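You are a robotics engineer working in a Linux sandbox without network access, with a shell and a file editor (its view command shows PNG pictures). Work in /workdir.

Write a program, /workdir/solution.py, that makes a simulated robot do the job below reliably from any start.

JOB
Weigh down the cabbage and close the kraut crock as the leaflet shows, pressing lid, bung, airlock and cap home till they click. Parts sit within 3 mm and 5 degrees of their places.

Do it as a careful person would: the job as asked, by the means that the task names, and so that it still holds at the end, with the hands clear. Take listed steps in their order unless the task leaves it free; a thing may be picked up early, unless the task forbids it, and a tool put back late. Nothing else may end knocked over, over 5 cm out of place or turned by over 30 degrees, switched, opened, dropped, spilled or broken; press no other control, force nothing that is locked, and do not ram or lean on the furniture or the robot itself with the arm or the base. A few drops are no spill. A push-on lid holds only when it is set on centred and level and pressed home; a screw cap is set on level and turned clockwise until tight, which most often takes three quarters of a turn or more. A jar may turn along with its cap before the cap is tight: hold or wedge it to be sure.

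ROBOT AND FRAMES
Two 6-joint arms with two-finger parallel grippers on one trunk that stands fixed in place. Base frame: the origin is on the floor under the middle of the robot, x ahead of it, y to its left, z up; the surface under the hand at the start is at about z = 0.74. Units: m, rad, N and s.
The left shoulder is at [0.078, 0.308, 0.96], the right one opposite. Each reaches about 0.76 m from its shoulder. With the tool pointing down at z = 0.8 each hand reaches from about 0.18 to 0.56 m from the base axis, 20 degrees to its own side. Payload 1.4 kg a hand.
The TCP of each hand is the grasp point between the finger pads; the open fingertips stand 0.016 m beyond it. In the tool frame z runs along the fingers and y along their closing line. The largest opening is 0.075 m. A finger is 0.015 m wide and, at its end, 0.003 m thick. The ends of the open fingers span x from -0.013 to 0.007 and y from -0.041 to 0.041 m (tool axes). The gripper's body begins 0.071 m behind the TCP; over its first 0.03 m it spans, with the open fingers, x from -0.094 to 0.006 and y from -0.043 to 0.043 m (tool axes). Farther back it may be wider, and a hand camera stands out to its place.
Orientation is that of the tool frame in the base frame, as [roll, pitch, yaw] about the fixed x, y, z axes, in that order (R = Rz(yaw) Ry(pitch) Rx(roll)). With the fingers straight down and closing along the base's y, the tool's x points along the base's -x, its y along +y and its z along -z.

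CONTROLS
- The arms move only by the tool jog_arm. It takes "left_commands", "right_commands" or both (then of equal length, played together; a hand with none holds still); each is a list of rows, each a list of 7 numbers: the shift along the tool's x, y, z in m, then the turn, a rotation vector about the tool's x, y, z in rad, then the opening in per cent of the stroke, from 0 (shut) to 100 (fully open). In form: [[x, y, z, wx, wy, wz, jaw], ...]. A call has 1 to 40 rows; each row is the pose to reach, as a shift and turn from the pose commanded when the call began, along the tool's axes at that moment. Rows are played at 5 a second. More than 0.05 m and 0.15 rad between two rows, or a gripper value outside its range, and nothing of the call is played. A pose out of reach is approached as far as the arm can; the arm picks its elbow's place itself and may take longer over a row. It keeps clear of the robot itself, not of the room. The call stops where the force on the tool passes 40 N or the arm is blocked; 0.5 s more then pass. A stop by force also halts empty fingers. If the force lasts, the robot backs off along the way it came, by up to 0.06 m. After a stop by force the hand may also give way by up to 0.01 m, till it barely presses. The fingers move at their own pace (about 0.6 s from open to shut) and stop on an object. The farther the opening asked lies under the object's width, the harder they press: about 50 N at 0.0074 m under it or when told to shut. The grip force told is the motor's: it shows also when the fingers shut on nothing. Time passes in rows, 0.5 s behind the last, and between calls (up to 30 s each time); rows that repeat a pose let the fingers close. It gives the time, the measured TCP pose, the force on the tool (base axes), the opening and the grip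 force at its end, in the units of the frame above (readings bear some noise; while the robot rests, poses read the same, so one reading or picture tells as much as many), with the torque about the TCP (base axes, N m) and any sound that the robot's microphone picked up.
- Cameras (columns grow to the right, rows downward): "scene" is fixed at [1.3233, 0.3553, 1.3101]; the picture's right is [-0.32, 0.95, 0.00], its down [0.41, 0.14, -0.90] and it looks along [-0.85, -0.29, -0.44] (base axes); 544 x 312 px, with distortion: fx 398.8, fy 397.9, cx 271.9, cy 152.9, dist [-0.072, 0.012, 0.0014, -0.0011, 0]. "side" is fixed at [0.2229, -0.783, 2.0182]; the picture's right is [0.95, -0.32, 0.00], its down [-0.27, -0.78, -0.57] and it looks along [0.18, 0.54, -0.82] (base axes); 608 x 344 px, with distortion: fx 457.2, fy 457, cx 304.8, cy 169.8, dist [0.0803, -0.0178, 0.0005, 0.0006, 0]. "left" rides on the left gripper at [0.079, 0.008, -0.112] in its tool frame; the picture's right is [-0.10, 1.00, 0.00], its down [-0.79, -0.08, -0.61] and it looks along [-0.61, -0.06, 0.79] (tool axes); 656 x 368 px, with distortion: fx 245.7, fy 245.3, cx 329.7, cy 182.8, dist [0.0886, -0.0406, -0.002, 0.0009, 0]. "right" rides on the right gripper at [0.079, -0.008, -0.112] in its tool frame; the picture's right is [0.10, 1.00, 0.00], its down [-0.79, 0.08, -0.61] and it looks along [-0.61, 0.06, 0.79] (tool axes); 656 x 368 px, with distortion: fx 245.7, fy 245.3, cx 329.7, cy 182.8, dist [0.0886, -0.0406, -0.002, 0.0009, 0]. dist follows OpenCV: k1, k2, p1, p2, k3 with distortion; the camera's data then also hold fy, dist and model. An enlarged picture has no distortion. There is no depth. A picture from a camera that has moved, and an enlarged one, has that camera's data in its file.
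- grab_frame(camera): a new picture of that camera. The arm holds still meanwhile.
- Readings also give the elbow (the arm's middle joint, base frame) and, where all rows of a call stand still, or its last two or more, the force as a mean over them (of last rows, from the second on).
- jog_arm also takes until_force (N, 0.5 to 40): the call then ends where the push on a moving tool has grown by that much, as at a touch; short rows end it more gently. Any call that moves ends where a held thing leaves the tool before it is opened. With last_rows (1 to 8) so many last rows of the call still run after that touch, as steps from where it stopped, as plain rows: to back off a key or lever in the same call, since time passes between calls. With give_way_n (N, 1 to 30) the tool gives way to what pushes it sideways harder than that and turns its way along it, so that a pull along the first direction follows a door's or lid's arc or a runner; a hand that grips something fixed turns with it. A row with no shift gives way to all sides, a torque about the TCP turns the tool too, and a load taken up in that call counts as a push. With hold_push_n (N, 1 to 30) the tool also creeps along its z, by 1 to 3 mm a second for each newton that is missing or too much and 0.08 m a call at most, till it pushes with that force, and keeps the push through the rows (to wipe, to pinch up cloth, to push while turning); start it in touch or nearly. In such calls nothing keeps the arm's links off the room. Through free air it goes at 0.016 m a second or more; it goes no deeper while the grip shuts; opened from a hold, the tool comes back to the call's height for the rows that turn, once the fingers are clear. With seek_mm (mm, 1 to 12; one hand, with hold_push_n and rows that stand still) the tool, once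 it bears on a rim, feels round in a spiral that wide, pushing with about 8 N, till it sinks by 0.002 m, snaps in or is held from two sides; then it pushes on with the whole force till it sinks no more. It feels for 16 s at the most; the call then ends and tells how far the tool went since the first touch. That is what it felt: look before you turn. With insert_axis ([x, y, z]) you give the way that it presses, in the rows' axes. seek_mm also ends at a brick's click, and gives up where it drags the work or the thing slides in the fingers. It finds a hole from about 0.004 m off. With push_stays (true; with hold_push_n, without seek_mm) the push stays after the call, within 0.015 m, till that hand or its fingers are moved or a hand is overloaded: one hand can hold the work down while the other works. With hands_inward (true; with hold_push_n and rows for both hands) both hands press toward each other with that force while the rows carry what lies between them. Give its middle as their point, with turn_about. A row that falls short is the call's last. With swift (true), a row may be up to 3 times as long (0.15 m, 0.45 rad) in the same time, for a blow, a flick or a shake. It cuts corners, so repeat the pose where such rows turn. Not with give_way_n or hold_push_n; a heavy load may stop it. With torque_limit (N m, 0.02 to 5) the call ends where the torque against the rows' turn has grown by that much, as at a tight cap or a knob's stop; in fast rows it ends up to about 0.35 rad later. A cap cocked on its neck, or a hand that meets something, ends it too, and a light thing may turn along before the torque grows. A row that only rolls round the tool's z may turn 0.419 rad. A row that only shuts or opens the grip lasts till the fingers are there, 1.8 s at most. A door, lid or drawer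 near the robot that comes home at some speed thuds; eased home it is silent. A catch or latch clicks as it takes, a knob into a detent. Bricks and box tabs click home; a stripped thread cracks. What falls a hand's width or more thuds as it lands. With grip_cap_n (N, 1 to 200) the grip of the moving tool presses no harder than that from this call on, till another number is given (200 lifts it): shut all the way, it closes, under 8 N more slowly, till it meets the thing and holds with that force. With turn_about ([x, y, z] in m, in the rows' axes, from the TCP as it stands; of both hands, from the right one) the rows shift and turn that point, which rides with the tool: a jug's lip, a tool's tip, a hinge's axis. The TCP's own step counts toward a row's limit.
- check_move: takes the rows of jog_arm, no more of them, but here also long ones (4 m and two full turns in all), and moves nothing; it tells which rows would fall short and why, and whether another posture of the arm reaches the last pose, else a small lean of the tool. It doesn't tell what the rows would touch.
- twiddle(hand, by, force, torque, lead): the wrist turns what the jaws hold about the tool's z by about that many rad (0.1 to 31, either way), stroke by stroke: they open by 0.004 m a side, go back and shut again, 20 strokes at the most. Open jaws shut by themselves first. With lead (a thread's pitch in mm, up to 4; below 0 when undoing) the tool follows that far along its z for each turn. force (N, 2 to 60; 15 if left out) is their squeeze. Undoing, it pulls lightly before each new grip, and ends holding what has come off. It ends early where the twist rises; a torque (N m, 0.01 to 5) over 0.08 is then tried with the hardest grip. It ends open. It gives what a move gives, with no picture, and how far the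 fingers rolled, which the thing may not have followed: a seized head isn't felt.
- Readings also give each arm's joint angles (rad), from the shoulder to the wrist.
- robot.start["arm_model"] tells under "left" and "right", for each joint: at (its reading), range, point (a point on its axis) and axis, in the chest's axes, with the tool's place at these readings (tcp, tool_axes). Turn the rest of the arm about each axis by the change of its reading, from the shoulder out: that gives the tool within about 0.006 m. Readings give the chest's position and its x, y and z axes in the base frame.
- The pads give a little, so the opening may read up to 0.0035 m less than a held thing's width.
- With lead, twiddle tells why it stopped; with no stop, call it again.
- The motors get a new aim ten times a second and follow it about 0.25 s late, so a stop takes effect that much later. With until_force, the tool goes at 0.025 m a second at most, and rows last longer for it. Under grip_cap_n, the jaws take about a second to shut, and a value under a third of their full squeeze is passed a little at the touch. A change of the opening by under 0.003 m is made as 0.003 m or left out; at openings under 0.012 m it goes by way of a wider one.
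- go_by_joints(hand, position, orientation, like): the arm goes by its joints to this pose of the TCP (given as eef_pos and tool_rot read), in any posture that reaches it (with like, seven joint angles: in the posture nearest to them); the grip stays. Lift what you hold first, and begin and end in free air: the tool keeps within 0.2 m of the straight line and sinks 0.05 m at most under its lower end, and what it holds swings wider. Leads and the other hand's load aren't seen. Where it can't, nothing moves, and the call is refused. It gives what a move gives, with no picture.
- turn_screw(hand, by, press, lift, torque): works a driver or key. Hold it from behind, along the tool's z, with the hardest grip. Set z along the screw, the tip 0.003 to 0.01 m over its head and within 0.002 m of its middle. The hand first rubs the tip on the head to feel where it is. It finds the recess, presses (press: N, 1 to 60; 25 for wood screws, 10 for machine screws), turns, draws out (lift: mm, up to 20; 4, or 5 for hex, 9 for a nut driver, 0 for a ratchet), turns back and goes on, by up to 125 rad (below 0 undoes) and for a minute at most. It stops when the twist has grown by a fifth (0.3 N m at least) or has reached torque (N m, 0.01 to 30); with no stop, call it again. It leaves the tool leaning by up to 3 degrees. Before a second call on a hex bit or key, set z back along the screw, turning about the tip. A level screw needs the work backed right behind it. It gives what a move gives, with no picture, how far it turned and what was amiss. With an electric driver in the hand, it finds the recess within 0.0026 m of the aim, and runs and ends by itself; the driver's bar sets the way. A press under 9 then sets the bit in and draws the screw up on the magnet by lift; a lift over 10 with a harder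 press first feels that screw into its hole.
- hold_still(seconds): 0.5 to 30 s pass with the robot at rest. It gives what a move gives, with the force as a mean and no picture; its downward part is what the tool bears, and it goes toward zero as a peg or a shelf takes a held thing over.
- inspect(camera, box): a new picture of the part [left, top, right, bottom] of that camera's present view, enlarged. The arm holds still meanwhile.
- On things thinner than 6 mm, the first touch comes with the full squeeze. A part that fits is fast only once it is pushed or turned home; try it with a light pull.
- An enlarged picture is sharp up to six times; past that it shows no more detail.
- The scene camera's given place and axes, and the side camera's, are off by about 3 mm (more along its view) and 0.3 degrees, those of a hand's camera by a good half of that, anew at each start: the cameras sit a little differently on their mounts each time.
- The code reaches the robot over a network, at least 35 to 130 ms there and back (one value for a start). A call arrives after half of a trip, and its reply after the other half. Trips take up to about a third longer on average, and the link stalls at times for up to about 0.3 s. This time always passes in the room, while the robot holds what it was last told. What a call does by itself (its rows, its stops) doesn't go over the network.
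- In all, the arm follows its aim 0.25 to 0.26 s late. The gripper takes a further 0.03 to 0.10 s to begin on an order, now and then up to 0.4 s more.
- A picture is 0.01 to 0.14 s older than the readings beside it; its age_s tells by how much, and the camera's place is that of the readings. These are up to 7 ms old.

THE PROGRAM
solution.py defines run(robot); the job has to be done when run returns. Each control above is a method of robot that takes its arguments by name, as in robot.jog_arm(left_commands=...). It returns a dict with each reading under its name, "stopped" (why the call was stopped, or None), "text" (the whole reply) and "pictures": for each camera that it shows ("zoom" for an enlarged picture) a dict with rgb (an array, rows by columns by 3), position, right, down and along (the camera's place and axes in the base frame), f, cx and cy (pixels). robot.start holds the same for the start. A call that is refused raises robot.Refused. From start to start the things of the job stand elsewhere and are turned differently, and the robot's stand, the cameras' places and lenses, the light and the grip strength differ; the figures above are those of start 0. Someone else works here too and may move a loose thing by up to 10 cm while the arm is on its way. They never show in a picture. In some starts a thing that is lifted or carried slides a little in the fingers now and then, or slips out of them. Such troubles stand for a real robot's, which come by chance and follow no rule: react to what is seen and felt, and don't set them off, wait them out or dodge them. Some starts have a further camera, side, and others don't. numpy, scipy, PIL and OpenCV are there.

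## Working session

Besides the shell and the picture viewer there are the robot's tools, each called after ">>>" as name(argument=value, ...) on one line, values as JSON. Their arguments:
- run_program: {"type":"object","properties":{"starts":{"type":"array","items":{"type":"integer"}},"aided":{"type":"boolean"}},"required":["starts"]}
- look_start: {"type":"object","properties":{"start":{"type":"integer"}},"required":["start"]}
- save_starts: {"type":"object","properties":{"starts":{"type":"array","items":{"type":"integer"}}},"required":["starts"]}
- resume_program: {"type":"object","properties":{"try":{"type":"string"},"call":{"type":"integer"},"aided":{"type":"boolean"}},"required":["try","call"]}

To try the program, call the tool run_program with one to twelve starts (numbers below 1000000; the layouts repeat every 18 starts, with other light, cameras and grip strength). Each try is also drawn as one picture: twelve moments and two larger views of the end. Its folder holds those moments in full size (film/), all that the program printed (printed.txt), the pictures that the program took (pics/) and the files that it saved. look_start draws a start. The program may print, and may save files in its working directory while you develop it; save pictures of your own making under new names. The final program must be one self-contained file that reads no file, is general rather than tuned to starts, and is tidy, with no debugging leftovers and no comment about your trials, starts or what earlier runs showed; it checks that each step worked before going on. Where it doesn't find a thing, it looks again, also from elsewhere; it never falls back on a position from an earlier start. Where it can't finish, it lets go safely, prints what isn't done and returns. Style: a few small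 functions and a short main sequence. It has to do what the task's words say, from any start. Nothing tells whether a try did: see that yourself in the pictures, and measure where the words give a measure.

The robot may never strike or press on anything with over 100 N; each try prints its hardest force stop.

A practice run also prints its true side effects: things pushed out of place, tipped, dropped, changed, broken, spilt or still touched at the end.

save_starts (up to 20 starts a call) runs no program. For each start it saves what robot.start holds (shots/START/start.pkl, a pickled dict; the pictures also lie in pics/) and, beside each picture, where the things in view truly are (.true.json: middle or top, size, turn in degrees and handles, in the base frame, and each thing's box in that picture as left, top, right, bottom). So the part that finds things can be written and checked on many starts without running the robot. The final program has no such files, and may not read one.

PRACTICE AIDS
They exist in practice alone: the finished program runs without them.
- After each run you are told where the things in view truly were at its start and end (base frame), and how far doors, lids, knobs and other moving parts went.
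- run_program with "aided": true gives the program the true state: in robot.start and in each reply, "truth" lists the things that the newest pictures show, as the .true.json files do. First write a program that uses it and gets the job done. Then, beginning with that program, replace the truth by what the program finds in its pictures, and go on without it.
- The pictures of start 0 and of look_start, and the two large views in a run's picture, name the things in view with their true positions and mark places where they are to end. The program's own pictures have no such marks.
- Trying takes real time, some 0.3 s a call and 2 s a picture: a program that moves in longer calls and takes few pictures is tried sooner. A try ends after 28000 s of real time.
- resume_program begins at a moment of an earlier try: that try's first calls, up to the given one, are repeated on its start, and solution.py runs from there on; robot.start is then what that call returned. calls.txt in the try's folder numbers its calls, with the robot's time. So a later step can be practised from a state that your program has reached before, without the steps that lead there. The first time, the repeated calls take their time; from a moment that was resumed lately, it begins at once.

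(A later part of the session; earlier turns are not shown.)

>>> run_program(starts=[1008,2017,3010,4003,5018,6010,7011,8013,9017,10019,11004,12014])

```text
start 1008: the program ran to its end; ended at 630 s after 410 calls; force stops 0; side effects: none; picture: runs/032_start1008/film.png
truly, at the start (base frame, m): kraut crock middle [0.554, 0.012, 0.82], turned -135.0 degrees; brine plate middle [0.625, 0.265, 0.762], turned -90.0 degrees; stone weight middle [0.47, 0.351, 0.761], turned 0.0 degrees; stone weight middle [0.47, 0.241, 0.761], turned 0.0 degrees; airlock bell middle [0.491, -0.308, 0.767], turned -176.0 degrees; crock lid middle [0.598, -0.253, 0.762], turned -86.0 degrees; bung middle [0.464, -0.197, 0.758], turned -86.0 degrees; airlock cup middle [0.459, -0.267, 0.783], turned -86.0 degrees; dust cap middle [0.521, -0.388, 0.752], turned -86.0 degrees; airlock parts tray middle [0.535, -0.287, 0.751], turned -86.0 degrees; crock weights tray middle [0.555, 0.305, 0.747], turned -90.0 degrees
truly, at the end (base frame, m): kraut crock middle [0.554, 0.012, 0.82], turned -135.0 degrees; brine plate middle [0.555, 0.01, 0.863], turned -116.0 degrees; stone weight middle [0.576, -0.009, 0.866], turned -133.0 degrees; stone weight middle [0.533, 0.034, 0.866], turned 44.0 degrees; airlock bell middle [0.558, 0.014, 0.968], turned -142.0 degrees; crock lid middle [0.554, 0.012, 0.909], turned -38.0 degrees; bung middle [0.555, 0.013, 0.928], turned -69.0 degrees; airlock cup middle [0.556, 0.013, 0.959], turned -58.0 degrees; dust cap middle [0.521, -0.388, 0.752], turned -86.0 degrees; airlock parts tray middle [0.535, -0.287, 0.751], turned -86.0 degrees; folded blue t-shirt middle [0.549, 0.726, 0.789], turned 90.0 degrees; crock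 weights tray middle [0.555, 0.305, 0.747], turned -90.0 degrees; folded blue t-shirt middle [0.533, 0.725, 0.769], turned 91.0 degrees
Looking again, as no arm can bring the bell to its place.
Looking again, as no arm can bring the bell to its place.
Looking again, as no arm can bring the bell to its place.
Looking again, as no arm can bring the bell to its place.
Looking again, as no arm can bring the bell to its place.
Looking again, as no arm can bring the bell to its place.
Looking again, as no arm can bring the bell to its place.
Stopped, as the bell would not go to its place. Not fitted: bell, cap

start 2017: the program ran to its end; ended at 555 s after 372 calls; force stops 0; side effects: none; picture: runs/032_start2017/film.png
truly, at the start (base frame, m): kraut crock middle [0.521, -0.032, 0.82], turned -1.0 degrees; brine plate middle [0.632, 0.206, 0.762], turned -88.0 degrees; stone weight middle [0.474, 0.287, 0.761], turned 2.0 degrees; stone weight middle [0.477, 0.177, 0.761], turned 2.0 degrees; airlock bell middle [0.544, -0.333, 0.767], turned -122.0 degrees; crock lid middle [0.67, -0.275, 0.762], turned -90.0 degrees; bung middle [0.54, -0.21, 0.758], turned -90.0 degrees; airlock cup middle [0.53, -0.28, 0.783], turned -90.0 degrees; dust cap middle [0.585, -0.405, 0.752], turned -90.0 degrees; crock weights tray middle [0.56, 0.244, 0.747], turned -88.0 degrees
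truly, at the end (base frame, m): kraut crock middle [0.521, -0.032, 0.82], turned -1.0 degrees; brine plate middle [0.522, -0.032, 0.863], turned -114.0 degrees; stone weight middle [0.521, -0.001, 0.866], turned 1.0 degrees; stone weight middle [0.519, -0.062, 0.866], turned 178.0 degrees; airlock bell middle [0.522, -0.032, 0.968], turned -88.0 degrees; crock lid middle [0.521, -0.032, 0.909], turned -41.0 degrees; bung middle [0.521, -0.032, 0.927], turned -69.0 degrees; airlock cup middle [0.521, -0.032, 0.958], turned -63.0 degrees; dust cap middle [0.521, -0.032, 0.994], turned -48.0 degrees; crock weights tray middle [0.56, 0.244, 0.747], turned -88.0 degrees
The crock is weighed down and closed.

start 3010: the program ran to its end; ended at 520 s after 361 calls; force stops 0; side effects: none; picture: runs/032_start3010/film.png
truly, at the start (base frame, m): kraut crock middle [0.56, -0.014, 0.82], turned 51.0 degrees; brine plate middle [0.646, 0.232, 0.762], turned -93.0 degrees; stone weight middle [0.496, 0.327, 0.761], turned -3.0 degrees; stone weight middle [0.489, 0.218, 0.761], turned -3.0 degrees; airlock bell middle [0.535, -0.344, 0.767], turned -88.0 degrees; crock lid middle [0.663, -0.265, 0.762], turned -88.0 degrees; bung middle [0.531, -0.205, 0.758], turned -88.0 degrees; airlock cup middle [0.523, -0.275, 0.783], turned -88.0 degrees; dust cap middle [0.582, -0.398, 0.752], turned -88.0 degrees; airlock parts tray middle [0.599, -0.297, 0.751], turned -88.0 degrees; crock weights tray middle [0.578, 0.277, 0.747], turned -93.0 degrees
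truly, at the end (base frame, m): kraut crock middle [0.56, -0.014, 0.82], turned 51.0 degrees; brine plate middle [0.561, -0.015, 0.863], turned -119.0 degrees; stone weight middle [0.583, -0.033, 0.866], turned -129.0 degrees; stone weight middle [0.536, 0.005, 0.866], turned 51.0 degrees; airlock bell middle [0.563, -0.014, 0.968], turned -50.0 degrees; crock lid middle [0.56, -0.014, 0.909], turned -43.0 degrees; bung middle [0.56, -0.014, 0.927], turned -72.0 degrees; airlock cup middle [0.561, -0.014, 0.959], turned -60.0 degrees; dust cap middle [0.561, -0.014, 0.994], turned -48.0 degrees
The crock is weighed down and closed.

start 4003: the program ran to its end; ended at 157 s after 74 calls; force stops 0; side effects: none; picture: runs/032_start4003/film.png
truly, at the start (base frame, m): kraut crock middle [0.336, 0.447, 0.82], turned 0.0 degrees; brine plate middle [0.219, 0.665, 0.762], turned -45.0 degrees; stone weight middle [0.049, 0.616, 0.761], turned 45.0 degrees; stone weight middle [0.127, 0.538, 0.761], turned 45.0 degrees; airlock bell middle [0.559, 0.134, 0.767], turned -45.0 degrees; crock lid middle [0.598, 0.279, 0.762], turned -45.0 degrees; bung middle [0.46, 0.233, 0.758], turned -45.0 degrees; airlock cup middle [0.502, 0.177, 0.783], turned -45.0 degrees; dust cap middle [0.629, 0.127, 0.752], turned -45.0 degrees; crock weights tray middle [0.141, 0.643, 0.747], turned -45.0 degrees
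truly, at the end (base frame, m): kraut crock middle [0.336, 0.447, 0.82], turned 0.0 degrees; brine plate middle [0.219, 0.665, 0.762], turned -45.0 degrees; stone weight middle [0.049, 0.616, 0.761], turned 45.0 degrees; stone weight middle [0.127, 0.538, 0.761], turned 45.0 degrees; airlock bell middle [0.559, 0.134, 0.767], turned -45.0 degrees; crock lid middle [0.598, 0.279, 0.762], turned -45.0 degrees; bung middle [0.46, 0.233, 0.758], turned -45.0 degrees; airlock cup middle [0.502, 0.177, 0.783], turned -45.0 degrees; dust cap middle [0.629, 0.127, 0.752], turned -45.0 degrees; crock weights tray middle [0.141, 0.643, 0.747], turned -45.0 degrees
Looking again, as the left arm fell short.
Stopped, as the left arm fell short. Not fitted: plate, stone, stone, lid, bung, cup, bell, cap

start 5018: the program ran to its end; ended at 619 s after 408 calls; force stops 0; side effects: none; picture: runs/032_start5018/film.png
truly, at the start (base frame, m): kraut crock middle [0.608, 0.06, 0.82], turned 44.0 degrees; brine plate middle [0.675, 0.315, 0.762], turned -90.0 degrees; stone weight middle [0.52, 0.401, 0.761], turned 0.0 degrees; stone weight middle [0.52, 0.291, 0.761], turned 0.0 degrees; airlock bell middle [0.54, -0.3, 0.767], turned -90.0 degrees; crock lid middle [0.67, -0.225, 0.762], turned -90.0 degrees; bung middle [0.54, -0.16, 0.758], turned -90.0 degrees; airlock cup middle [0.53, -0.23, 0.783], turned -90.0 degrees; dust cap middle [0.585, -0.355, 0.752], turned -90.0 degrees; crock weights tray middle [0.605, 0.355, 0.747], turned -90.0 degrees
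truly, at the end (base frame, m): kraut crock middle [0.608, 0.06, 0.82], turned 44.0 degrees; brine plate middle [0.608, 0.061, 0.863], turned -116.0 degrees; stone weight middle [0.629, 0.037, 0.866], turned -135.0 degrees; stone weight middle [0.587, 0.082, 0.866], turned 44.0 degrees; airlock bell middle [0.609, 0.06, 0.968], turned -46.0 degrees; crock lid middle [0.608, 0.06, 0.909], turned -13.0 degrees; bung middle [0.609, 0.06, 0.927], turned -70.0 degrees; airlock cup middle [0.609, 0.06, 0.958], turned -66.0 degrees; dust cap middle [0.609, 0.06, 0.994], turned -20.0 degrees
Looking again, as the stone is not where it should be.
The crock is weighed down and closed.

start 6010: the program ran to its end; ended at 597 s after 415 calls; force stops 0; side effects: none; picture: runs/032_start6010/film.png
truly, at the start (base frame, m): kraut crock middle [0.56, 0.047, 0.82], turned -103.0 degrees; brine plate middle [0.675, 0.265, 0.762], turned -90.0 degrees; stone weight middle [0.52, 0.351, 0.761], turned 0.0 degrees; stone weight middle [0.52, 0.241, 0.761], turned 0.0 degrees; airlock bell middle [0.535, -0.34, 0.767], turned -87.0 degrees; crock lid middle [0.662, -0.24, 0.762], turned 103.0 degrees; bung middle [0.529, -0.201, 0.758], turned -87.0 degrees; airlock cup middle [0.522, -0.271, 0.783], turned -87.0 degrees; dust cap middle [0.583, -0.393, 0.752], turned -87.0 degrees; crock weights tray middle [0.605, 0.305, 0.747], turned -90.0 degrees
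truly, at the end (base frame, m): kraut crock middle [0.56, 0.047, 0.82], turned -103.0 degrees; brine plate middle [0.56, 0.046, 0.863], turned -112.0 degrees; stone weight middle [0.59, 0.041, 0.866], turned -102.0 degrees; stone weight middle [0.53, 0.054, 0.866], turned 78.0 degrees; airlock bell middle [0.562, 0.048, 0.968], turned -44.0 degrees; crock lid middle [0.56, 0.047, 0.909], turned 141.0 degrees; bung middle [0.56, 0.047, 0.927], turned -67.0 degrees; airlock cup middle [0.56, 0.047, 0.958], turned -53.0 degrees; dust cap middle [0.561, 0.047, 0.994], turned -44.0 degrees; airlock parts tray middle [0.598, -0.293, 0.751], turned -87.0 degrees
Looking again, as the left arm stopped in row 5 (left hand): the held thing left the tool; the commanded pose is now the measured one.
The crock is weighed down and closed.

start 7011: the program ran to its end; ended at 570 s after 395 calls; force stops 0; side effects: none; picture: runs/032_start7011/film.png
truly, at the start (base frame, m): kraut crock middle [0.537, 0.055, 0.82], turned -137.0 degrees; brine plate middle [0.675, 0.315, 0.762], turned -90.0 degrees; stone weight middle [0.52, 0.401, 0.761], turned 0.0 degrees; stone weight middle [0.52, 0.291, 0.761], turned 0.0 degrees; airlock bell middle [0.538, -0.306, 0.767], turned -89.0 degrees; crock lid middle [0.667, -0.229, 0.762], turned -89.0 degrees; bung middle [0.536, -0.166, 0.758], turned -89.0 degrees; airlock cup middle [0.527, -0.236, 0.783], turned -89.0 degrees; dust cap middle [0.584, -0.36, 0.752], turned -89.0 degrees; crock weights tray middle [0.605, 0.355, 0.747], turned -90.0 degrees
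truly, at the end (base frame, m): kraut crock middle [0.537, 0.055, 0.82], turned -137.0 degrees; brine plate middle [0.537, 0.056, 0.863], turned -118.0 degrees; stone weight middle [0.517, 0.078, 0.866], turned 42.0 degrees; stone weight middle [0.557, 0.032, 0.866], turned -139.0 degrees; airlock bell middle [0.537, 0.055, 0.968], turned -50.0 degrees; crock lid middle [0.537, 0.055, 0.909], turned -28.0 degrees; bung middle [0.537, 0.055, 0.927], turned -70.0 degrees; airlock cup middle [0.537, 0.055, 0.958], turned -68.0 degrees; dust cap middle [0.537, 0.055, 0.994], turned -45.0 degrees
The crock is weighed down and closed.

start 8013: the program ran to its end; ended at 602 s after 423 calls; force stops 0; side effects: none; picture: runs/032_start8013/film.png
truly, at the start (base frame, m): kraut crock middle [0.54, 0.022, 0.82], turned 37.0 degrees; brine plate middle [0.675, 0.265, 0.762], turned -90.0 degrees; stone weight middle [0.52, 0.351, 0.761], turned 0.0 degrees; stone weight middle [0.52, 0.241, 0.761], turned 0.0 degrees; airlock bell middle [0.54, -0.35, 0.767], turned -90.0 degrees; crock lid middle [0.669, -0.255, 0.762], turned 81.0 degrees; bung middle [0.54, -0.21, 0.758], turned -90.0 degrees; airlock cup middle [0.53, -0.28, 0.783], turned -90.0 degrees; dust cap middle [0.585, -0.405, 0.752], turned -90.0 degrees; crock weights tray middle [0.605, 0.305, 0.747], turned -90.0 degrees
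truly, at the end (base frame, m): kraut crock middle [0.541, 0.022, 0.82], turned 37.0 degrees; brine plate middle [0.541, 0.021, 0.863], turned -117.0 degrees; stone weight middle [0.522, 0.046, 0.866], turned 36.0 degrees; stone weight middle [0.559, -0.003, 0.866], turned -144.0 degrees; airlock bell middle [0.541, 0.022, 0.968], turned -45.0 degrees; crock lid middle [0.541, 0.022, 0.909], turned 85.0 degrees; bung middle [0.541, 0.022, 0.927], turned -69.0 degrees; airlock cup middle [0.541, 0.022, 0.958], turned -59.0 degrees; dust cap middle [0.541, 0.022, 0.994], turned -45.0 degrees
Looking again, as the lid is not where it should be.
The crock is weighed down and closed.

start 9017: the program ran to its end; ended at 769 s after 538 calls; force stops 0; side effects: none; picture: runs/032_start9017/film.png
truly, at the start (base frame, m): kraut crock middle [0.554, -0.057, 0.82], turned 103.0 degrees; brine plate middle [0.629, 0.173, 0.762], turned -89.0 degrees; stone weight middle [0.474, 0.257, 0.761], turned 1.0 degrees; stone weight middle [0.475, 0.147, 0.761], turned 1.0 degrees; airlock bell middle [0.536, -0.387, 0.767], turned 144.0 degrees; crock lid middle [0.639, -0.311, 0.762], turned -88.0 degrees; bung middle [0.506, -0.251, 0.758], turned -88.0 degrees; airlock cup middle [0.499, -0.321, 0.783], turned -88.0 degrees; dust cap middle [0.559, -0.444, 0.752], turned -88.0 degrees; crock weights tray middle [0.559, 0.212, 0.747], turned -89.0 degrees
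truly, at the end (base frame, m): kraut crock middle [0.554, -0.057, 0.82], turned 103.0 degrees; brine plate middle [0.553, -0.056, 0.863], turned -114.0 degrees; stone weight middle [0.584, -0.05, 0.866], turned -78.0 degrees; stone weight middle [0.525, -0.063, 0.866], turned 103.0 degrees; airlock bell middle [0.556, -0.057, 0.968], turned -179.0 degrees; crock lid middle [0.554, -0.057, 0.909], turned -52.0 degrees; bung middle [0.554, -0.057, 0.927], turned -68.0 degrees; airlock cup middle [0.554, -0.057, 0.958], turned -56.0 degrees; dust cap middle [0.554, -0.057, 0.994], turned -46.0 degrees; folded blue t-shirt middle [0.599, 0.676, 0.789], turned 90.0 degrees
Looking again, as the left arm stopped in row 5 (left hand): the held thing left the tool; the commanded pose is now the measured one.
Looking again, as the lid is not where it should be.
The crock is weighed down and closed.

start 10019: the program ran to its end; ended at 664 s after 445 calls; force stops 0; side effects: none; picture: runs/032_start10019/film.png
truly, at the start (base frame, m): kraut crock middle [0.588, 0.078, 0.82], turned -38.0 degrees; brine plate middle [0.675, 0.315, 0.762], turned -90.0 degrees; stone weight middle [0.52, 0.401, 0.761], turned 0.0 degrees; stone weight middle [0.52, 0.291, 0.761], turned 0.0 degrees; airlock bell middle [0.54, -0.3, 0.767], turned -90.0 degrees; crock lid middle [0.67, -0.225, 0.762], turned -90.0 degrees; bung middle [0.54, -0.16, 0.758], turned -90.0 degrees; airlock cup middle [0.53, -0.23, 0.783], turned -90.0 degrees; dust cap middle [0.585, -0.355, 0.752], turned -90.0 degrees
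truly, at the end (base frame, m): kraut crock middle [0.588, 0.078, 0.82], turned -38.0 degrees; brine plate middle [0.588, 0.077, 0.863], turned -114.0 degrees; stone weight middle [0.606, 0.103, 0.866], turned -37.0 degrees; stone weight middle [0.569, 0.054, 0.866], turned 143.0 degrees; airlock bell middle [0.589, 0.08, 0.968], turned -52.0 degrees; crock lid middle [0.588, 0.078, 0.909], turned -99.0 degrees; bung middle [0.588, 0.078, 0.927], turned -69.0 degrees; airlock cup middle [0.588, 0.078, 0.958], turned -63.0 degrees; dust cap middle [0.589, 0.078, 0.994], turned -12.0 degrees
Looking again, as the right arm stopped in row 3 (right hand): the held thing left the tool; the commanded pose is now the measured one.
The crock is weighed down and closed.

start 11004: the program ran to its end; ended at 646 s after 427 calls; force stops 0; side effects: none; picture: runs/032_start11004/film.png
truly, at the start (base frame, m): kraut crock middle [0.555, 0.009, 0.82], turned -99.0 degrees; brine plate middle [0.625, 0.265, 0.762], turned -90.0 degrees; stone weight middle [0.47, 0.351, 0.761], turned 0.0 degrees; stone weight middle [0.47, 0.241, 0.761], turned 0.0 degrees; airlock bell middle [0.49, -0.35, 0.767], turned -90.0 degrees; crock lid middle [0.62, -0.275, 0.762], turned -90.0 degrees; bung middle [0.49, -0.21, 0.758], turned -90.0 degrees; airlock cup middle [0.48, -0.28, 0.783], turned -90.0 degrees; dust cap middle [0.535, -0.405, 0.752], turned -90.0 degrees; crock weights tray middle [0.555, 0.305, 0.747], turned -90.0 degrees
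truly, at the end (base frame, m): kraut crock middle [0.555, 0.009, 0.82], turned -99.0 degrees; brine plate middle [0.555, 0.009, 0.863], turned -117.0 degrees; stone weight middle [0.583, 0.004, 0.866], turned -100.0 degrees; stone weight middle [0.524, 0.015, 0.866], turned 81.0 degrees; airlock bell middle [0.556, 0.01, 0.968], turned -49.0 degrees; crock lid middle [0.555, 0.009, 0.909], turned -40.0 degrees; bung middle [0.555, 0.009, 0.927], turned -70.0 degrees; airlock cup middle [0.556, 0.009, 0.958], turned -61.0 degrees; dust cap middle [0.556, 0.009, 0.994], turned -46.0 degrees; airlock parts tray middle [0.555, -0.305, 0.751], turned -90.0 degrees; crock weights tray middle [0.555, 0.305, 0.747], turned -90.0 degrees; folded blue t-shirt middle [0.549, 0.726, 0.789], turned 90.0 degrees
Looking again, as the stone is not where it should be.
Looking again, as the stone is not where it should be.
The crock is weighed down and closed.

start 12014: the program ran to its end; ended at 599 s after 377 calls; force stops 0; side effects: none; picture: runs/032_start12014/film.png
truly, at the start (base frame, m): kraut crock middle [0.532, -0.029, 0.82], turned -108.0 degrees; brine plate middle [0.675, 0.215, 0.762], turned -90.0 degrees; stone weight middle [0.52, 0.301, 0.761], turned 0.0 degrees; stone weight middle [0.52, 0.191, 0.761], turned 0.0 degrees; airlock bell middle [0.539, -0.387, 0.767], turned -90.0 degrees; crock lid middle [0.668, -0.311, 0.762], turned -90.0 degrees; bung middle [0.538, -0.247, 0.758], turned -90.0 degrees; airlock cup middle [0.528, -0.317, 0.783], turned -90.0 degrees; dust cap middle [0.584, -0.442, 0.752], turned -90.0 degrees; crock weights tray middle [0.605, 0.255, 0.747], turned -90.0 degrees
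truly, at the end (base frame, m): kraut crock middle [0.532, -0.029, 0.82], turned -108.0 degrees; brine plate middle [0.532, -0.028, 0.863], turned -116.0 degrees; stone weight middle [0.502, -0.019, 0.866], turned 72.0 degrees; stone weight middle [0.56, -0.04, 0.866], turned -108.0 degrees; airlock bell middle [0.532, -0.028, 0.968], turned -47.0 degrees; crock lid middle [0.532, -0.029, 0.909], turned -39.0 degrees; bung middle [0.532, -0.029, 0.927], turned -69.0 degrees; airlock cup middle [0.532, -0.029, 0.958], turned -59.0 degrees; dust cap middle [0.532, -0.029, 0.994], turned -46.0 degrees
The crock is weighed down and closed.
```

```bash
cd /workdir && python3 build.py dev && tail -45 runs/032_start4003/calls.txt | tr '\n' ';'
```

```text
1165 lines
30 48.9 s inspect;31 55.7 s jog_arm;32 58.7 s jog_arm;33 58.7 s inspect;34 72.8 s jog_arm;35 72.9 s inspect;36 78.2 s jog_arm;37 78.3 s inspect;38 79.6 s inspect;39 79.8 s inspect;40 80.0 s inspect;41 81.7 s jog_arm;42 81.8 s inspect;43 84.2 s jog_arm;44 84.2 s inspect;45 88.0 s jog_arm;46 88.1 s inspect;47 91.2 s jog_arm;48 91.3 s inspect;49 94.6 s jog_arm;50 94.7 s inspect;51 97.8 s jog_arm;52 97.8 s inspect;53 101.2 s jog_arm;54 101.2 s inspect;55 106.2 s jog_arm;56 112.0 s jog_arm;57 112.1 s inspect;58 114.9 s jog_arm;59 114.9 s inspect;60 117.5 s jog_arm;61 117.6 s inspect;62 119.1 s jog_arm;63 119.2 s inspect;64 123.0 s jog_arm;65 123.0 s inspect;66 129.8 s jog_arm;67 132.6 s jog_arm;68 132.6 s inspect;69 145.4 s jog_arm;70 145.5 s inspect;71 150.7 s jog_arm;72 151.7 s jog_arm;73 155.8 s jog_arm;74 156.8 s jog_arm;
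```

>>> run_program(starts=[4003,1008,3010])

```text
start 4003: the program ran to its end; ended at 157 s after 74 calls; force stops 0; side effects: none; picture: runs/033_start4003/film.png
truly, at the start (base frame, m): kraut crock middle [0.336, 0.447, 0.82], turned 0.0 degrees; brine plate middle [0.219, 0.665, 0.762], turned -45.0 degrees; stone weight middle [0.049, 0.616, 0.761], turned 45.0 degrees; stone weight middle [0.127, 0.538, 0.761], turned 45.0 degrees; airlock bell middle [0.559, 0.134, 0.767], turned -45.0 degrees; crock lid middle [0.598, 0.279, 0.762], turned -45.0 degrees; bung middle [0.46, 0.233, 0.758], turned -45.0 degrees; airlock cup middle [0.502, 0.177, 0.783], turned -45.0 degrees; dust cap middle [0.629, 0.127, 0.752], turned -45.0 degrees; crock weights tray middle [0.141, 0.643, 0.747], turned -45.0 degrees
truly, at the end (base frame, m): kraut crock middle [0.336, 0.447, 0.82], turned 0.0 degrees; brine plate middle [0.219, 0.665, 0.762], turned -45.0 degrees; stone weight middle [0.049, 0.616, 0.761], turned 45.0 degrees; stone weight middle [0.127, 0.538, 0.761], turned 45.0 degrees; airlock bell middle [0.559, 0.134, 0.767], turned -45.0 degrees; crock lid middle [0.598, 0.279, 0.762], turned -45.0 degrees; bung middle [0.46, 0.233, 0.758], turned -45.0 degrees; airlock cup middle [0.502, 0.177, 0.783], turned -45.0 degrees; dust cap middle [0.629, 0.127, 0.752], turned -45.0 degrees; crock weights tray middle [0.141, 0.643, 0.747], turned -45.0 degrees
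Looking again, as the left arm fell short.
Stopped, as the left arm fell short. Not fitted: plate, stone, stone, lid, bung, cup, bell, cap

start 1008: the program ran to its end; ended at 480 s after 327 calls; force stops 0; side effects: none; picture: runs/033_start1008/film.png
truly, at the start (base frame, m): kraut crock middle [0.554, 0.012, 0.82], turned -135.0 degrees; brine plate middle [0.625, 0.265, 0.762], turned -90.0 degrees; stone weight middle [0.47, 0.351, 0.761], turned 0.0 degrees; stone weight middle [0.47, 0.241, 0.761], turned 0.0 degrees; airlock bell middle [0.491, -0.308, 0.767], turned -176.0 degrees; crock lid middle [0.598, -0.253, 0.762], turned -86.0 degrees; bung middle [0.464, -0.197, 0.758], turned -86.0 degrees; airlock cup middle [0.459, -0.267, 0.783], turned -86.0 degrees; dust cap middle [0.521, -0.388, 0.752], turned -86.0 degrees; airlock parts tray middle [0.535, -0.287, 0.751], turned -86.0 degrees; crock weights tray middle [0.555, 0.305, 0.747], turned -90.0 degrees
truly, at the end (base frame, m): kraut crock middle [0.554, 0.012, 0.82], turned -135.0 degrees; brine plate middle [0.555, 0.011, 0.863], turned -116.0 degrees; stone weight middle [0.575, -0.01, 0.866], turned -135.0 degrees; stone weight middle [0.533, 0.034, 0.866], turned 45.0 degrees; airlock bell middle [0.555, 0.013, 0.968], turned -143.0 degrees; crock lid middle [0.554, 0.012, 0.909], turned -39.0 degrees; bung middle [0.554, 0.012, 0.927], turned -70.0 degrees; airlock cup middle [0.555, 0.012, 0.958], turned -57.0 degrees; dust cap middle [0.555, 0.012, 0.994], turned -42.0 degrees; airlock parts tray middle [0.535, -0.287, 0.751], turned -86.0 degrees; folded blue t-shirt middle [0.549, 0.726, 0.789], turned 90.0 degrees; crock weights tray middle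 [0.555, 0.305, 0.747], turned -90.0 degrees; folded blue t-shirt middle [0.533, 0.725, 0.769], turned 91.0 degrees
The crock is weighed down and closed.

start 3010: the program ran to its end; ended at 537 s after 383 calls; force stops 0; side effects: none; picture: runs/033_start3010/film.png
truly, at the start (base frame, m): kraut crock middle [0.56, -0.014, 0.82], turned 51.0 degrees; brine plate middle [0.646, 0.232, 0.762], turned -93.0 degrees; stone weight middle [0.496, 0.327, 0.761], turned -3.0 degrees; stone weight middle [0.489, 0.218, 0.761], turned -3.0 degrees; airlock bell middle [0.535, -0.344, 0.767], turned -88.0 degrees; crock lid middle [0.663, -0.265, 0.762], turned -88.0 degrees; bung middle [0.531, -0.205, 0.758], turned -88.0 degrees; airlock cup middle [0.523, -0.275, 0.783], turned -88.0 degrees; dust cap middle [0.582, -0.398, 0.752], turned -88.0 degrees; airlock parts tray middle [0.599, -0.297, 0.751], turned -88.0 degrees; crock weights tray middle [0.578, 0.277, 0.747], turned -93.0 degrees
truly, at the end (base frame, m): kraut crock middle [0.56, -0.014, 0.82], turned 51.0 degrees; brine plate middle [0.562, -0.015, 0.863], turned -119.0 degrees; stone weight middle [0.584, -0.033, 0.866], turned -128.0 degrees; stone weight middle [0.537, 0.006, 0.866], turned 51.0 degrees; airlock bell middle [0.561, -0.014, 0.968], turned -52.0 degrees; crock lid middle [0.56, -0.014, 0.909], turned -43.0 degrees; bung middle [0.56, -0.014, 0.927], turned -73.0 degrees; airlock cup middle [0.56, -0.014, 0.959], turned -60.0 degrees; dust cap middle [0.561, -0.014, 0.994], turned -48.0 degrees
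The crock is weighed down and closed.
```

```bash
cd /workdir && cut -c1-200 runs/033_start4003/log.txt; grep -A16 -E '^\[(3[0-6])\]' runs/033_start4003/replies.txt | grep -v -E 'moment|finger|chest|^--|elbow|tool_rot' | cut -c1-260
```

```text
[2] spot [331.3 438.9 741.5] 0.606 0.532 0.065
[3] fingers left [-0.1 -1.6  3.3] 0.443
[4] fingers right [-1.   0.   2.2] 0.462
[19]  misfits [0.3 2.2 1.5 2.  1.1 1.  0.9]
[19] errors [-0.1 -0.1  0.   1.9 -1.7  1.3] [  3.7 -13.6  -3. ] 7 1.1
[30] errors [-0.2  1.9 -0.8  0.6 -0.6  4.6] [  2.1 -19.1   2.9] 5 2.3
[31] label 361 33.0
[33] survey plate 0.79 [209.1 661.8 747.6] stone 0.73 [141.2 512.7 744.4] stone 0.71 [ 60.7 590.6 745.6] cap 0.53 [-121.6  829.2  743.7]
[35] survey plate 0.79 [209.1 661.8 747.6] stone 0.73 [141.2 512.7 744.4] stone 0.71 [ 60.7 590.6 745.6] lid 0.64 [588.6 273.2 746.8] bung 0.77 [456.9 224.  743.9] cup 0.60 [502.6 167.6 743.5] cap 0.8
[38] spot [331.8 438.9 741.5] 0.631 0.598 0.102
[39] fingers left [ 0.  -0.   0.1] 0.473
[40] fingers right [-0.1 -0.   0.4] 0.487
[54]  misfits [ 0.9  2.   3.2 12.2  1.   0.9  1.7]
[54] errors [-0.2  0.2 -0.4  2.  -1.5  1.6] [  2.7 -12.9  -4.2] 7 1.7
[65] errors [-0.2  2.1 -1.   0.6 -0.8  4.5] [  2.9 -19.4   3. ] 5 2.0
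[66] label 361 33.0
[68] survey plate 0.79 [210.9 663.  747.2] stone 0.74 [141.4 513.7 744.6] stone 0.67 [ 61.5 592.7 745.4] cap 0.53 [-122.   827.5  743.6]
[70] survey plate 0.79 [210.9 663.  747.2] stone 0.74 [141.4 513.7 744.6] stone 0.67 [ 61.5 592.7 745.4] lid 0.66 [588.5 271.8 746.6] bung 0.75 [456.8 223.5 743.7] cup 0.60 [502.1 166.9 743.2] cap 0.7
[31] jog_arm {'right_commands': 30} 
 t: 55.7
left_eef_pos: [0.0255, 0.6, 1.0341]
left_contact_force: [-0.2, -1.2, -1.1]
left_mean force: [-0.23, -1.26, -0.41]
left_joint angles: [-1.707, 0.11, 0.0, 1.478, 1.344, 1.539, 0.024]
right_eef_pos: [0.3324, -0.2858, 1.031]
right_contact_force: [0.1, -0.3, 0.8]
right_mean force: [0.7, 0.07, 0.74]
[32] jog_arm {'left_commands': 12} 
 t: 58.7
left_eef_pos: [0.0874, 0.49, 0.9326]
left_contact_force: [0.5, 1.0, 0.9]
left_mean force: [-0.03, 0.25, 0.5]
left_joint angles: [-1.463, -0.485, 0.0, 2.379, 0.887, 1.536, 0.023]
right_eef_pos: [0.3324, -0.2858, 1.031]
right_contact_force: [0.9, 0.4, 0.9]
right_mean force: [0.59, 0.42, 0.37]
[34] jog_arm {'left_commands': 25} 
 t: 73.4
left_eef_pos: [0.4267, 0.2587, 0.9286]
left_contact_force: [0.4, -0.1, 0.1]
left_joint angles: [0.096, 0.223, 0.0, 1.78, 0.78, 1.539, 0.012]
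right_eef_pos: [0.3324, -0.2858, 1.031]
right_contact_force: [0.4, 0.6, -0.2]
right_joint angles: [0.068, -0.003, 0.0, 1.611, 1.326, 1.593, -0.01]
[36] jog_arm {'left_commands': 14} 
 t: 78.6
left_eef_pos: [0.2095, 0.3234, 0.9587]
left_contact_force: [1.2, 0.6, 0.1]
left_joint angles: [-0.195, -0.667, 0.0, 2.353, 1.093, 1.525, -0.035]
left hand out of reach, approached as far as the arm can: row 10 (row 10: the arm would meet the robot's body; short by 0.018 m and 0.017 rad)
right_eef_pos: [0.3324, -0.2858, 1.031]
right_contact_force: [1.2, 0.5, 0.4]
```

View /workdir/runs/033_start4003/film.png

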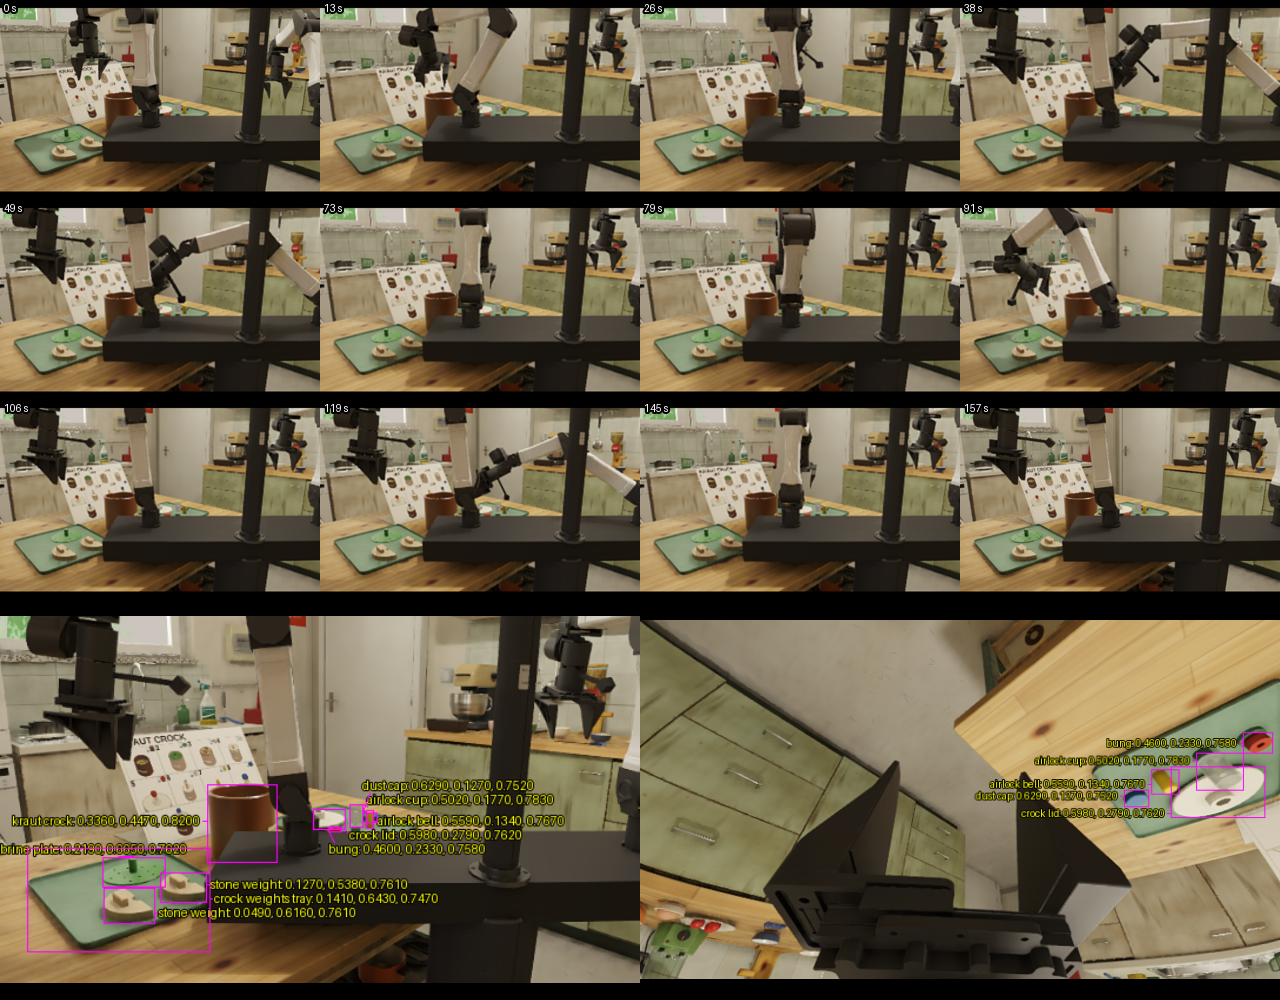

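```bash
cd /workdir && ls && wc -l dev/*.py && cat dev/job.py
```

```text
build.py
dev
dev_bak3
dev_bak4
final_a.py
pics
runs
shots
solution.py
start0
tmp
  169 dev/arm.py
  165 dev/calib.py
   16 dev/dbg.py
   48 dev/devlog.py
   41 dev/find.py
  284 dev/geo.py
  305 dev/job.py
   52 dev/kin.py
   77 dev/parts.py
   65 dev/plan.py
   17 dev/truth.py
 1239 total
from calib import *
from plan import *


# ---------------------------------------------------------------- taking

def squeezed(arm, part):
    """The part's shape, narrowed if the fingers squash it."""
    scale = min((arm.gap + 1.5 * MM) / (part.width * MM), 1) if arm.load and part.radius < 30 else 1
    return part.shape.at(np.diag([1, scale, 1, 1]))


def sight(arm, part, guess, doubt, reach):
    """Measure a part's pose with the hand's camera. Give the pose and the view."""
    view = arm.look(around(guess, part.radius + reach / MM, -reach / MM, part.top + reach / MM))
    view.blockers += [other.solid for other in arm.others(part)]
    T, quality = measure(squeezed(arm, part), guess, view, doubt, reach)
    show(view, squeezed(arm, part).at(T), name=part.name, T=T, hand=arm.pose, gap=arm.gap)
    log('sight', part.name, (T - guess)[:3, 3] / MM, turn_of(T @ inv(guess)) / DEG, quality, off_colour(part, T, view))
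    if rating(part, T, quality, view) < 0.35:
        raise Trouble(f'the {part.name} is not where it should be')
    return T, view


def pick_up(part, hold):
    """Look at the part closely, grip it and lift it."""
    arm, views = hold.arm, []
    part.pose = hold.place
    arm.jaw = min(100, (hold.width + 0.024) / 0.075 * 100)
    rise = (part.top - part.tips + 12) * MM
    for back in (0.07, 0):
        above = raised(part.pose @ hold.grip, rise) @ pose((0, 0, -back))
        arm.travel(above) if back else arm.follow([above])
        T, view = sight(arm, part, part.pose, spread(8, 2, 0.5, 5), 0.012)
        views.append(view)
        T, _ = refine(part.shape, T, views, part.pose, spread(8, 2, 0.5, 5))
        part.pose = upright(T) if part.handle else pose(T[:3, 3], part.pose[:3, :3])
    arm.follow([raised(part.pose @ hold.grip, rise)])
    arm.settle(part.pose @ hold.grip)
    arm.set_jaw(0, grip_cap_n=45 if part.radius > 30 else 28)
    log('grip', part.name, arm.gap / MM, (arm.pose - part.pose @ hold.grip)[:3, 3] / MM)
    if not 0.7 * hold.width < arm.gap < hold.width + 0.003:
        raise Trouble(f'the {part.name} was not gripped')
    arm.load, arm.grip = part, inv(part.pose) @ arm.pose
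    if on_table(part.pose):
        part.origin = part.pose
    arm.follow([raised(arm.pose, 0.05)], step=0.015)
    arm.grip = inv(sight(arm, part, arm.held, spread(2, 2, 3), 0.006)[0]) @ arm.pose


def lower(arm, place):
    """Lower the held part toward the place in short stages. If something bears it up, give the height left."""
    lag = 0
    for height in np.arange((arm.held - place)[2, 3] - 0.003, 0.001, -0.004):
        arm.follow([raised(place, height) @ arm.grip], step=0.01, onward=lag > 0.0015)
        lag = (arm.held - place)[2, 3] - height
        log(' lower', height / MM, (arm.held - raised(place, height))[:3, 3] / MM)
        if lag > 0.0045:
            return height + lag
    return 0


def let_go(arm):
    """Open the fingers and draw them off the part."""
    part = arm.load
    part.pose = raised(upright(arm.held), -part.fall * MM * (not on_table(arm.held)))
    arm.set_jaw(arm.gap + 0.009)
    arm.load = None
    if part.pose[2, 3] < TABLE + 0.14:
        arm.follow([arm.within_reach(raised(arm.pose, 0.06))], step=0.015)
    else:
        arm.follow([raised(arm.pose, 0.004), raised(arm.pose, 0.01) @ pose((0, 0, -0.06))], step=0.015)


def set_aside(arm, place):
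    """Stand the held part on a place on the table."""
    arm.travel(raised(place, 0.03) @ arm.grip)
    lower(arm, raised(place, -0.006))
    arm.follow([arm.pose], onward=True)
    let_go(arm)


# ---------------------------------------------------------------- fitting

def relate(cameras, part, guess):
    """Measure the part against its socket in each camera's picture. Give the part's pose.

    The crock and all that is in it are moved to where the first camera sees the socket."""
    arm, crock, views = cameras[0], cameras[0].kit[0], []
    level = (guess - crock.pose)[2, 3]
    socket, corners = part.socket.at(pose(-level * UP)), part.socket.edges[:, 0] / MM
    corners = corners[(norm(corners[:, :2], axis=1) < part.radius + 25) & (corners[:, 2] > part.mouth - 75)]
    for camera in cameras:
        outline = around(guess, part.radius + 10, -5, part.top + 5)
        view = camera.look(np.vstack([outline, carry(crock.pose, corners * MM)]))
        if camera is not arm:
            view.blockers += [(fingers(arm.gap) + BODY).at(arm.pose)]
        past, expected = copy(view), raised(crock.pose, level)
        past.blockers = view.blockers + [part.shape.at(guess)]
        found, quality = measure(socket, expected, past, spread(8, 3, 1), 0.015)
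        show(view, socket.at(found))
        log(' socket', camera.side, (found - expected)[:3, 3] / MM, turn_of(found @ inv(expected)) / DEG, quality)
        if quality < 0.3:
            continue
        if camera is arm:
            move_stack(arm.kit, (found - expected)[:3, 3])
            guess = guess if arm.load else part.pose
        else:
            view.T = pose((expected - found)[:3, 3]) @ view.T
        view.blockers += [other.solid for other in arm.others(part) if other.fitted]
        views.append(view)
    if not views:
        raise Trouble('the crock is not where it was')
    T, _ = measure(squeezed(arm, part), guess, views[0], spread(3, 3, 3), 0.006)
    T, quality = refine(squeezed(arm, part), T, views, guess, spread(3, 3, 3))
    for view in views: show(view, squeezed(arm, part).at(T), name=part.name, T=T, hand=arm.pose, gap=arm.gap, crock=crock.pose)  #dev
    log(' part', (T - guess)[:3, 3] / MM, turn_of(T @ inv(guess)) / DEG, quality)
    behind_wall = arm.load and level < 0.14
    if quality < 0.3 and not behind_wall:
        raise Trouble(f'the {part.name} is not where it should be')
    return T if quality >= 0.3 else guess


def align(cameras, part, goal, within):
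    """Bring the held part to within so many mm of the goal, which is given in the crock's frame."""
    arm, crock = cameras[0], cameras[0].kit[0]
    for step in range(10):
        arm.grip = inv(relate(cameras, part, arm.held)) @ arm.pose
        miss = inv(crock.pose @ goal) @ arm.held
        log(' miss', miss[:3, 3] / MM, turn_of(miss) / DEG)
        shift, turn = miss[:3, 3] / MM * (1, 1, 0.5), turn_of(miss) / DEG * (1, 1, bool(part.handle))
        if max(norm(shift) / within, norm(turn)) < 1 + 0.3 * max(step - 4, 0):
            return
        aim = crock.pose @ goal @ arm.grip
        if arm.margin(aim) < 0 or clearance(carry(aim, hand_points(arm.gap)), arm.others(part)) < -0.002:
            raise Trouble(f'the {part.name} has shifted in the fingers')
        arm.settle(aim, within)
    raise Trouble(f'the {part.name} could not be lined up')


def lay_in(arm, part, goal):
    """Lower the plate or a stone into the crock. A stone keeps toward the wall till it is beside the other."""
    crock, aside = arm.kit[0], goal @ pose((0, 1.8 * MM * bool(part.handle), 0))
    for above, below, within in ((0.056, 0.023, 1.6), (0.023, 0.002, 1.2)):
        for _ in range(3):
            align([arm], part, raised(aside, above), within)
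            if not lower(arm, raised(crock.pose @ aside, below)):
                break
        else:
            raise Trouble(f'the {part.name} caught on something')
    align([arm], part, raised(goal, 0.002), 1.0)


def plug_in(cameras, part, goal):
    """Line the held part up over its socket, lower it, and press it home if it has to click."""
    arm, crock = cameras[0], cameras[0].kit[0]
    depth = (part.mouth - part.seat - part.fall) * MM
    for attempt in range(4):
        align(cameras, part, raised(goal, depth + 0.004), 1.0)
        checkpoint('aligned ' + part.name)
        place, arm.clicked = crock.pose @ goal, False
        left = lower(arm, place)
        if part.clicks and left < depth - 0.002:
            arm.follow([place @ arm.grip], onward=True)
            log(' seat', (arm.held - place)[:3, 3] / MM)
            arm.press(32 + 3 * min(attempt, 1))
            if arm.clicked:
                return
        elif not part.clicks and left < 0.01:
            return align(cameras, part, raised(goal, 0.002), 1.0)
        arm.follow([raised(place, depth + 0.011) @ arm.grip], step=0.01)
    raise Trouble(f'the {part.name} did not go home')


def sits_right(cameras, part, place):
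    """Tell whether a loose part is seen at its place, which is given in the crock's frame."""
    part.pose = relate(cameras, part, part.pose)
    miss = inv(cameras[0].kit[0].pose @ place) @ part.pose
    log('placed', part.name, miss[:3, 3] / MM, turn_of(miss) / DEG)
    shift, turn = miss[:3, 3] / MM * (1, 1, 0.5), turn_of(miss) / DEG * (1, 1, bool(part.handle))
    return norm(shift) < (3 if part.fall else 2.2) and norm(turn) < 2.8


def stones_beside(kit, part):
    """For a stone, the other stone if that lies in the crock."""
    return [other for other in kit if part.handle and other.handle and other is not part and not on_table(other.pose)]


def places_for(kit, part):
    """The poses at which the part may be let go. The stones' straight edges run along the crock's label."""
    place = raised(kit[0].pose, (part.seat + part.fall) * MM)
    places = [place @ spin(2, turn) @ pose((0, 0.4 * MM, 0)) for turn in (0, np.pi)] if part.handle else [place]
    return [T for T in places if all(T[:3, 0] @ other.pose[:3, 0] < 0 for other in stones_beside(kit, part))]


def fit(arm, other, part, goal):
    """Put the held part in, let go of it, and see that it is right. Above the crock, the other hand watches."""
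    crock, place, cameras = arm.kit[0], raised(goal, -part.fall * MM), [arm]
    arm.travel(raised(crock.pose @ place, (part.mouth - part.seat + 8) * MM) @ arm.grip)
    point = carry(crock.pose, (0.13 if part.seat < 150 else part.mouth * MM) * UP)
    if part.seat < 150:
        lay_in(arm, part, goal)
        let_go(arm)
        arm.face(point, arm.bearing_to(point), 65 * DEG, 0.22)
    else:
        if other.face(point, arm.bearing_to(point) - np.sign(other.base[1]) * 85 * DEG, 25 * DEG, 0.28):
            cameras.append(other)
        plug_in(cameras, part, goal)
        part.fitted = part.clicks
        let_go(arm)
    for laid, home in [(part, place)] + [(stone, spin(2, np.pi) @ place) for stone in stones_beside(arm.kit, part)]:
        laid.fitted = laid.clicks or sits_right(cameras, laid, home)
        if laid.fitted:
            laid.pose = crock.pose @ home
    checkpoint('fitted ' + part.name)


def withdraw(arm, keep=False):
    """Put back what the hand still holds, unless it is to keep it, and take it clear."""
    if not arm.holds():
        arm.load = None
        arm.set_jaw(arm.gap + 0.012)
    if arm.clearance(arm.pose) < 0.03:
        arm.follow([arm.within_reach(raised(arm.pose, 0.04))], step=0.015)
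    if arm.load and not keep:
        set_aside(arm, arm.load.origin)
    arm.park()


def recover(arms, part):
    """Draw back, and find the crock and the loose parts anew. The cup can't stand by itself, so it stays held."""
    checkpoint('recovering')
    for arm in sorted(arms, key=Arm.holds):
        withdraw(arm, keep=part.name == 'cup')
    track_crock(arms)
    if not any(arm.load for arm in arms):
        survey(arms, [part for part in arms[0].kit if part.pose is None or not part.fitted and on_table(part.pose)])


def assemble(arms):
    """Bring each part to its place, by way of the table if it needs a new grip. After a mishap, try again."""
    kit, mishap = arms[0].kit, False
    while part := next((part for part in kit if not part.fitted), None):
        part.tries += 1
        if part.tries > 8:
            raise Trouble(f'the {part.name} would not go to its place')
        try:
            if mishap:
                recover(arms, part)
            mishap = False
            if not any(arm.load for arm in arms):
                take, put = plan(arms, part, places_for(kit, part))
                arm, other = sorted(arms, key=lambda arm: arm is not take.arm)
                goal = inv(kit[0].pose) @ put.place
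                other.park()
                pick_up(part, take)
                checkpoint('holding ' + part.name)
            if on_table(put.place):
                set_aside(arm, put.place)
            else:
                fit(arm, other, part, goal)
        except Trouble as trouble:
            print(f'Looking again, as {trouble}.')
            log('TROUBLE', trouble)
            mishap = True


# ---------------------------------------------------------------- the job

def get_bearings(arms):
    """Find the crock, learn the arms' errors on it, and find its label and the parts."""
    kit, crock = arms[0].kit, arms[0].kit[0]
    crock.pose, view = find_crock(arms)
    views = [view]
    for arm in arms:
        arm.errors = np.zeros(9)
        find_fingers(arm)
    for arm, other in (arms, arms[::-1]):
        other.park()
        views += calibrate(arm, crock)
    arms[1].park()
    crock.pose = crock.pose @ spin(2, label_yaw(crock, views))
    survey(arms, kit[1:])
    checkpoint('surveyed')


def run(robot):
    kit = make_kit()
    arms = [Arm(robot, side, kit) for side in ('left', 'right')]
    watch(arms)
    try:
        try:
            get_bearings(arms)
        except Trouble as trouble:
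            print(f'Looking again, as {trouble}.')
            get_bearings(arms)
        assemble(arms)
        print('The crock is weighed down and closed.')
    except (Trouble, robot.Refused) as trouble:
        print(f'Stopped, as {trouble}. Not fitted:', ', '.join(part.name for part in kit if not part.fitted))
    for arm in sorted(arms, key=Arm.holds):
        try:
            withdraw(arm)
        except (Trouble, robot.Refused) as trouble:
            print(f'The {arm.side} hand is not clear, as {trouble}.')
```

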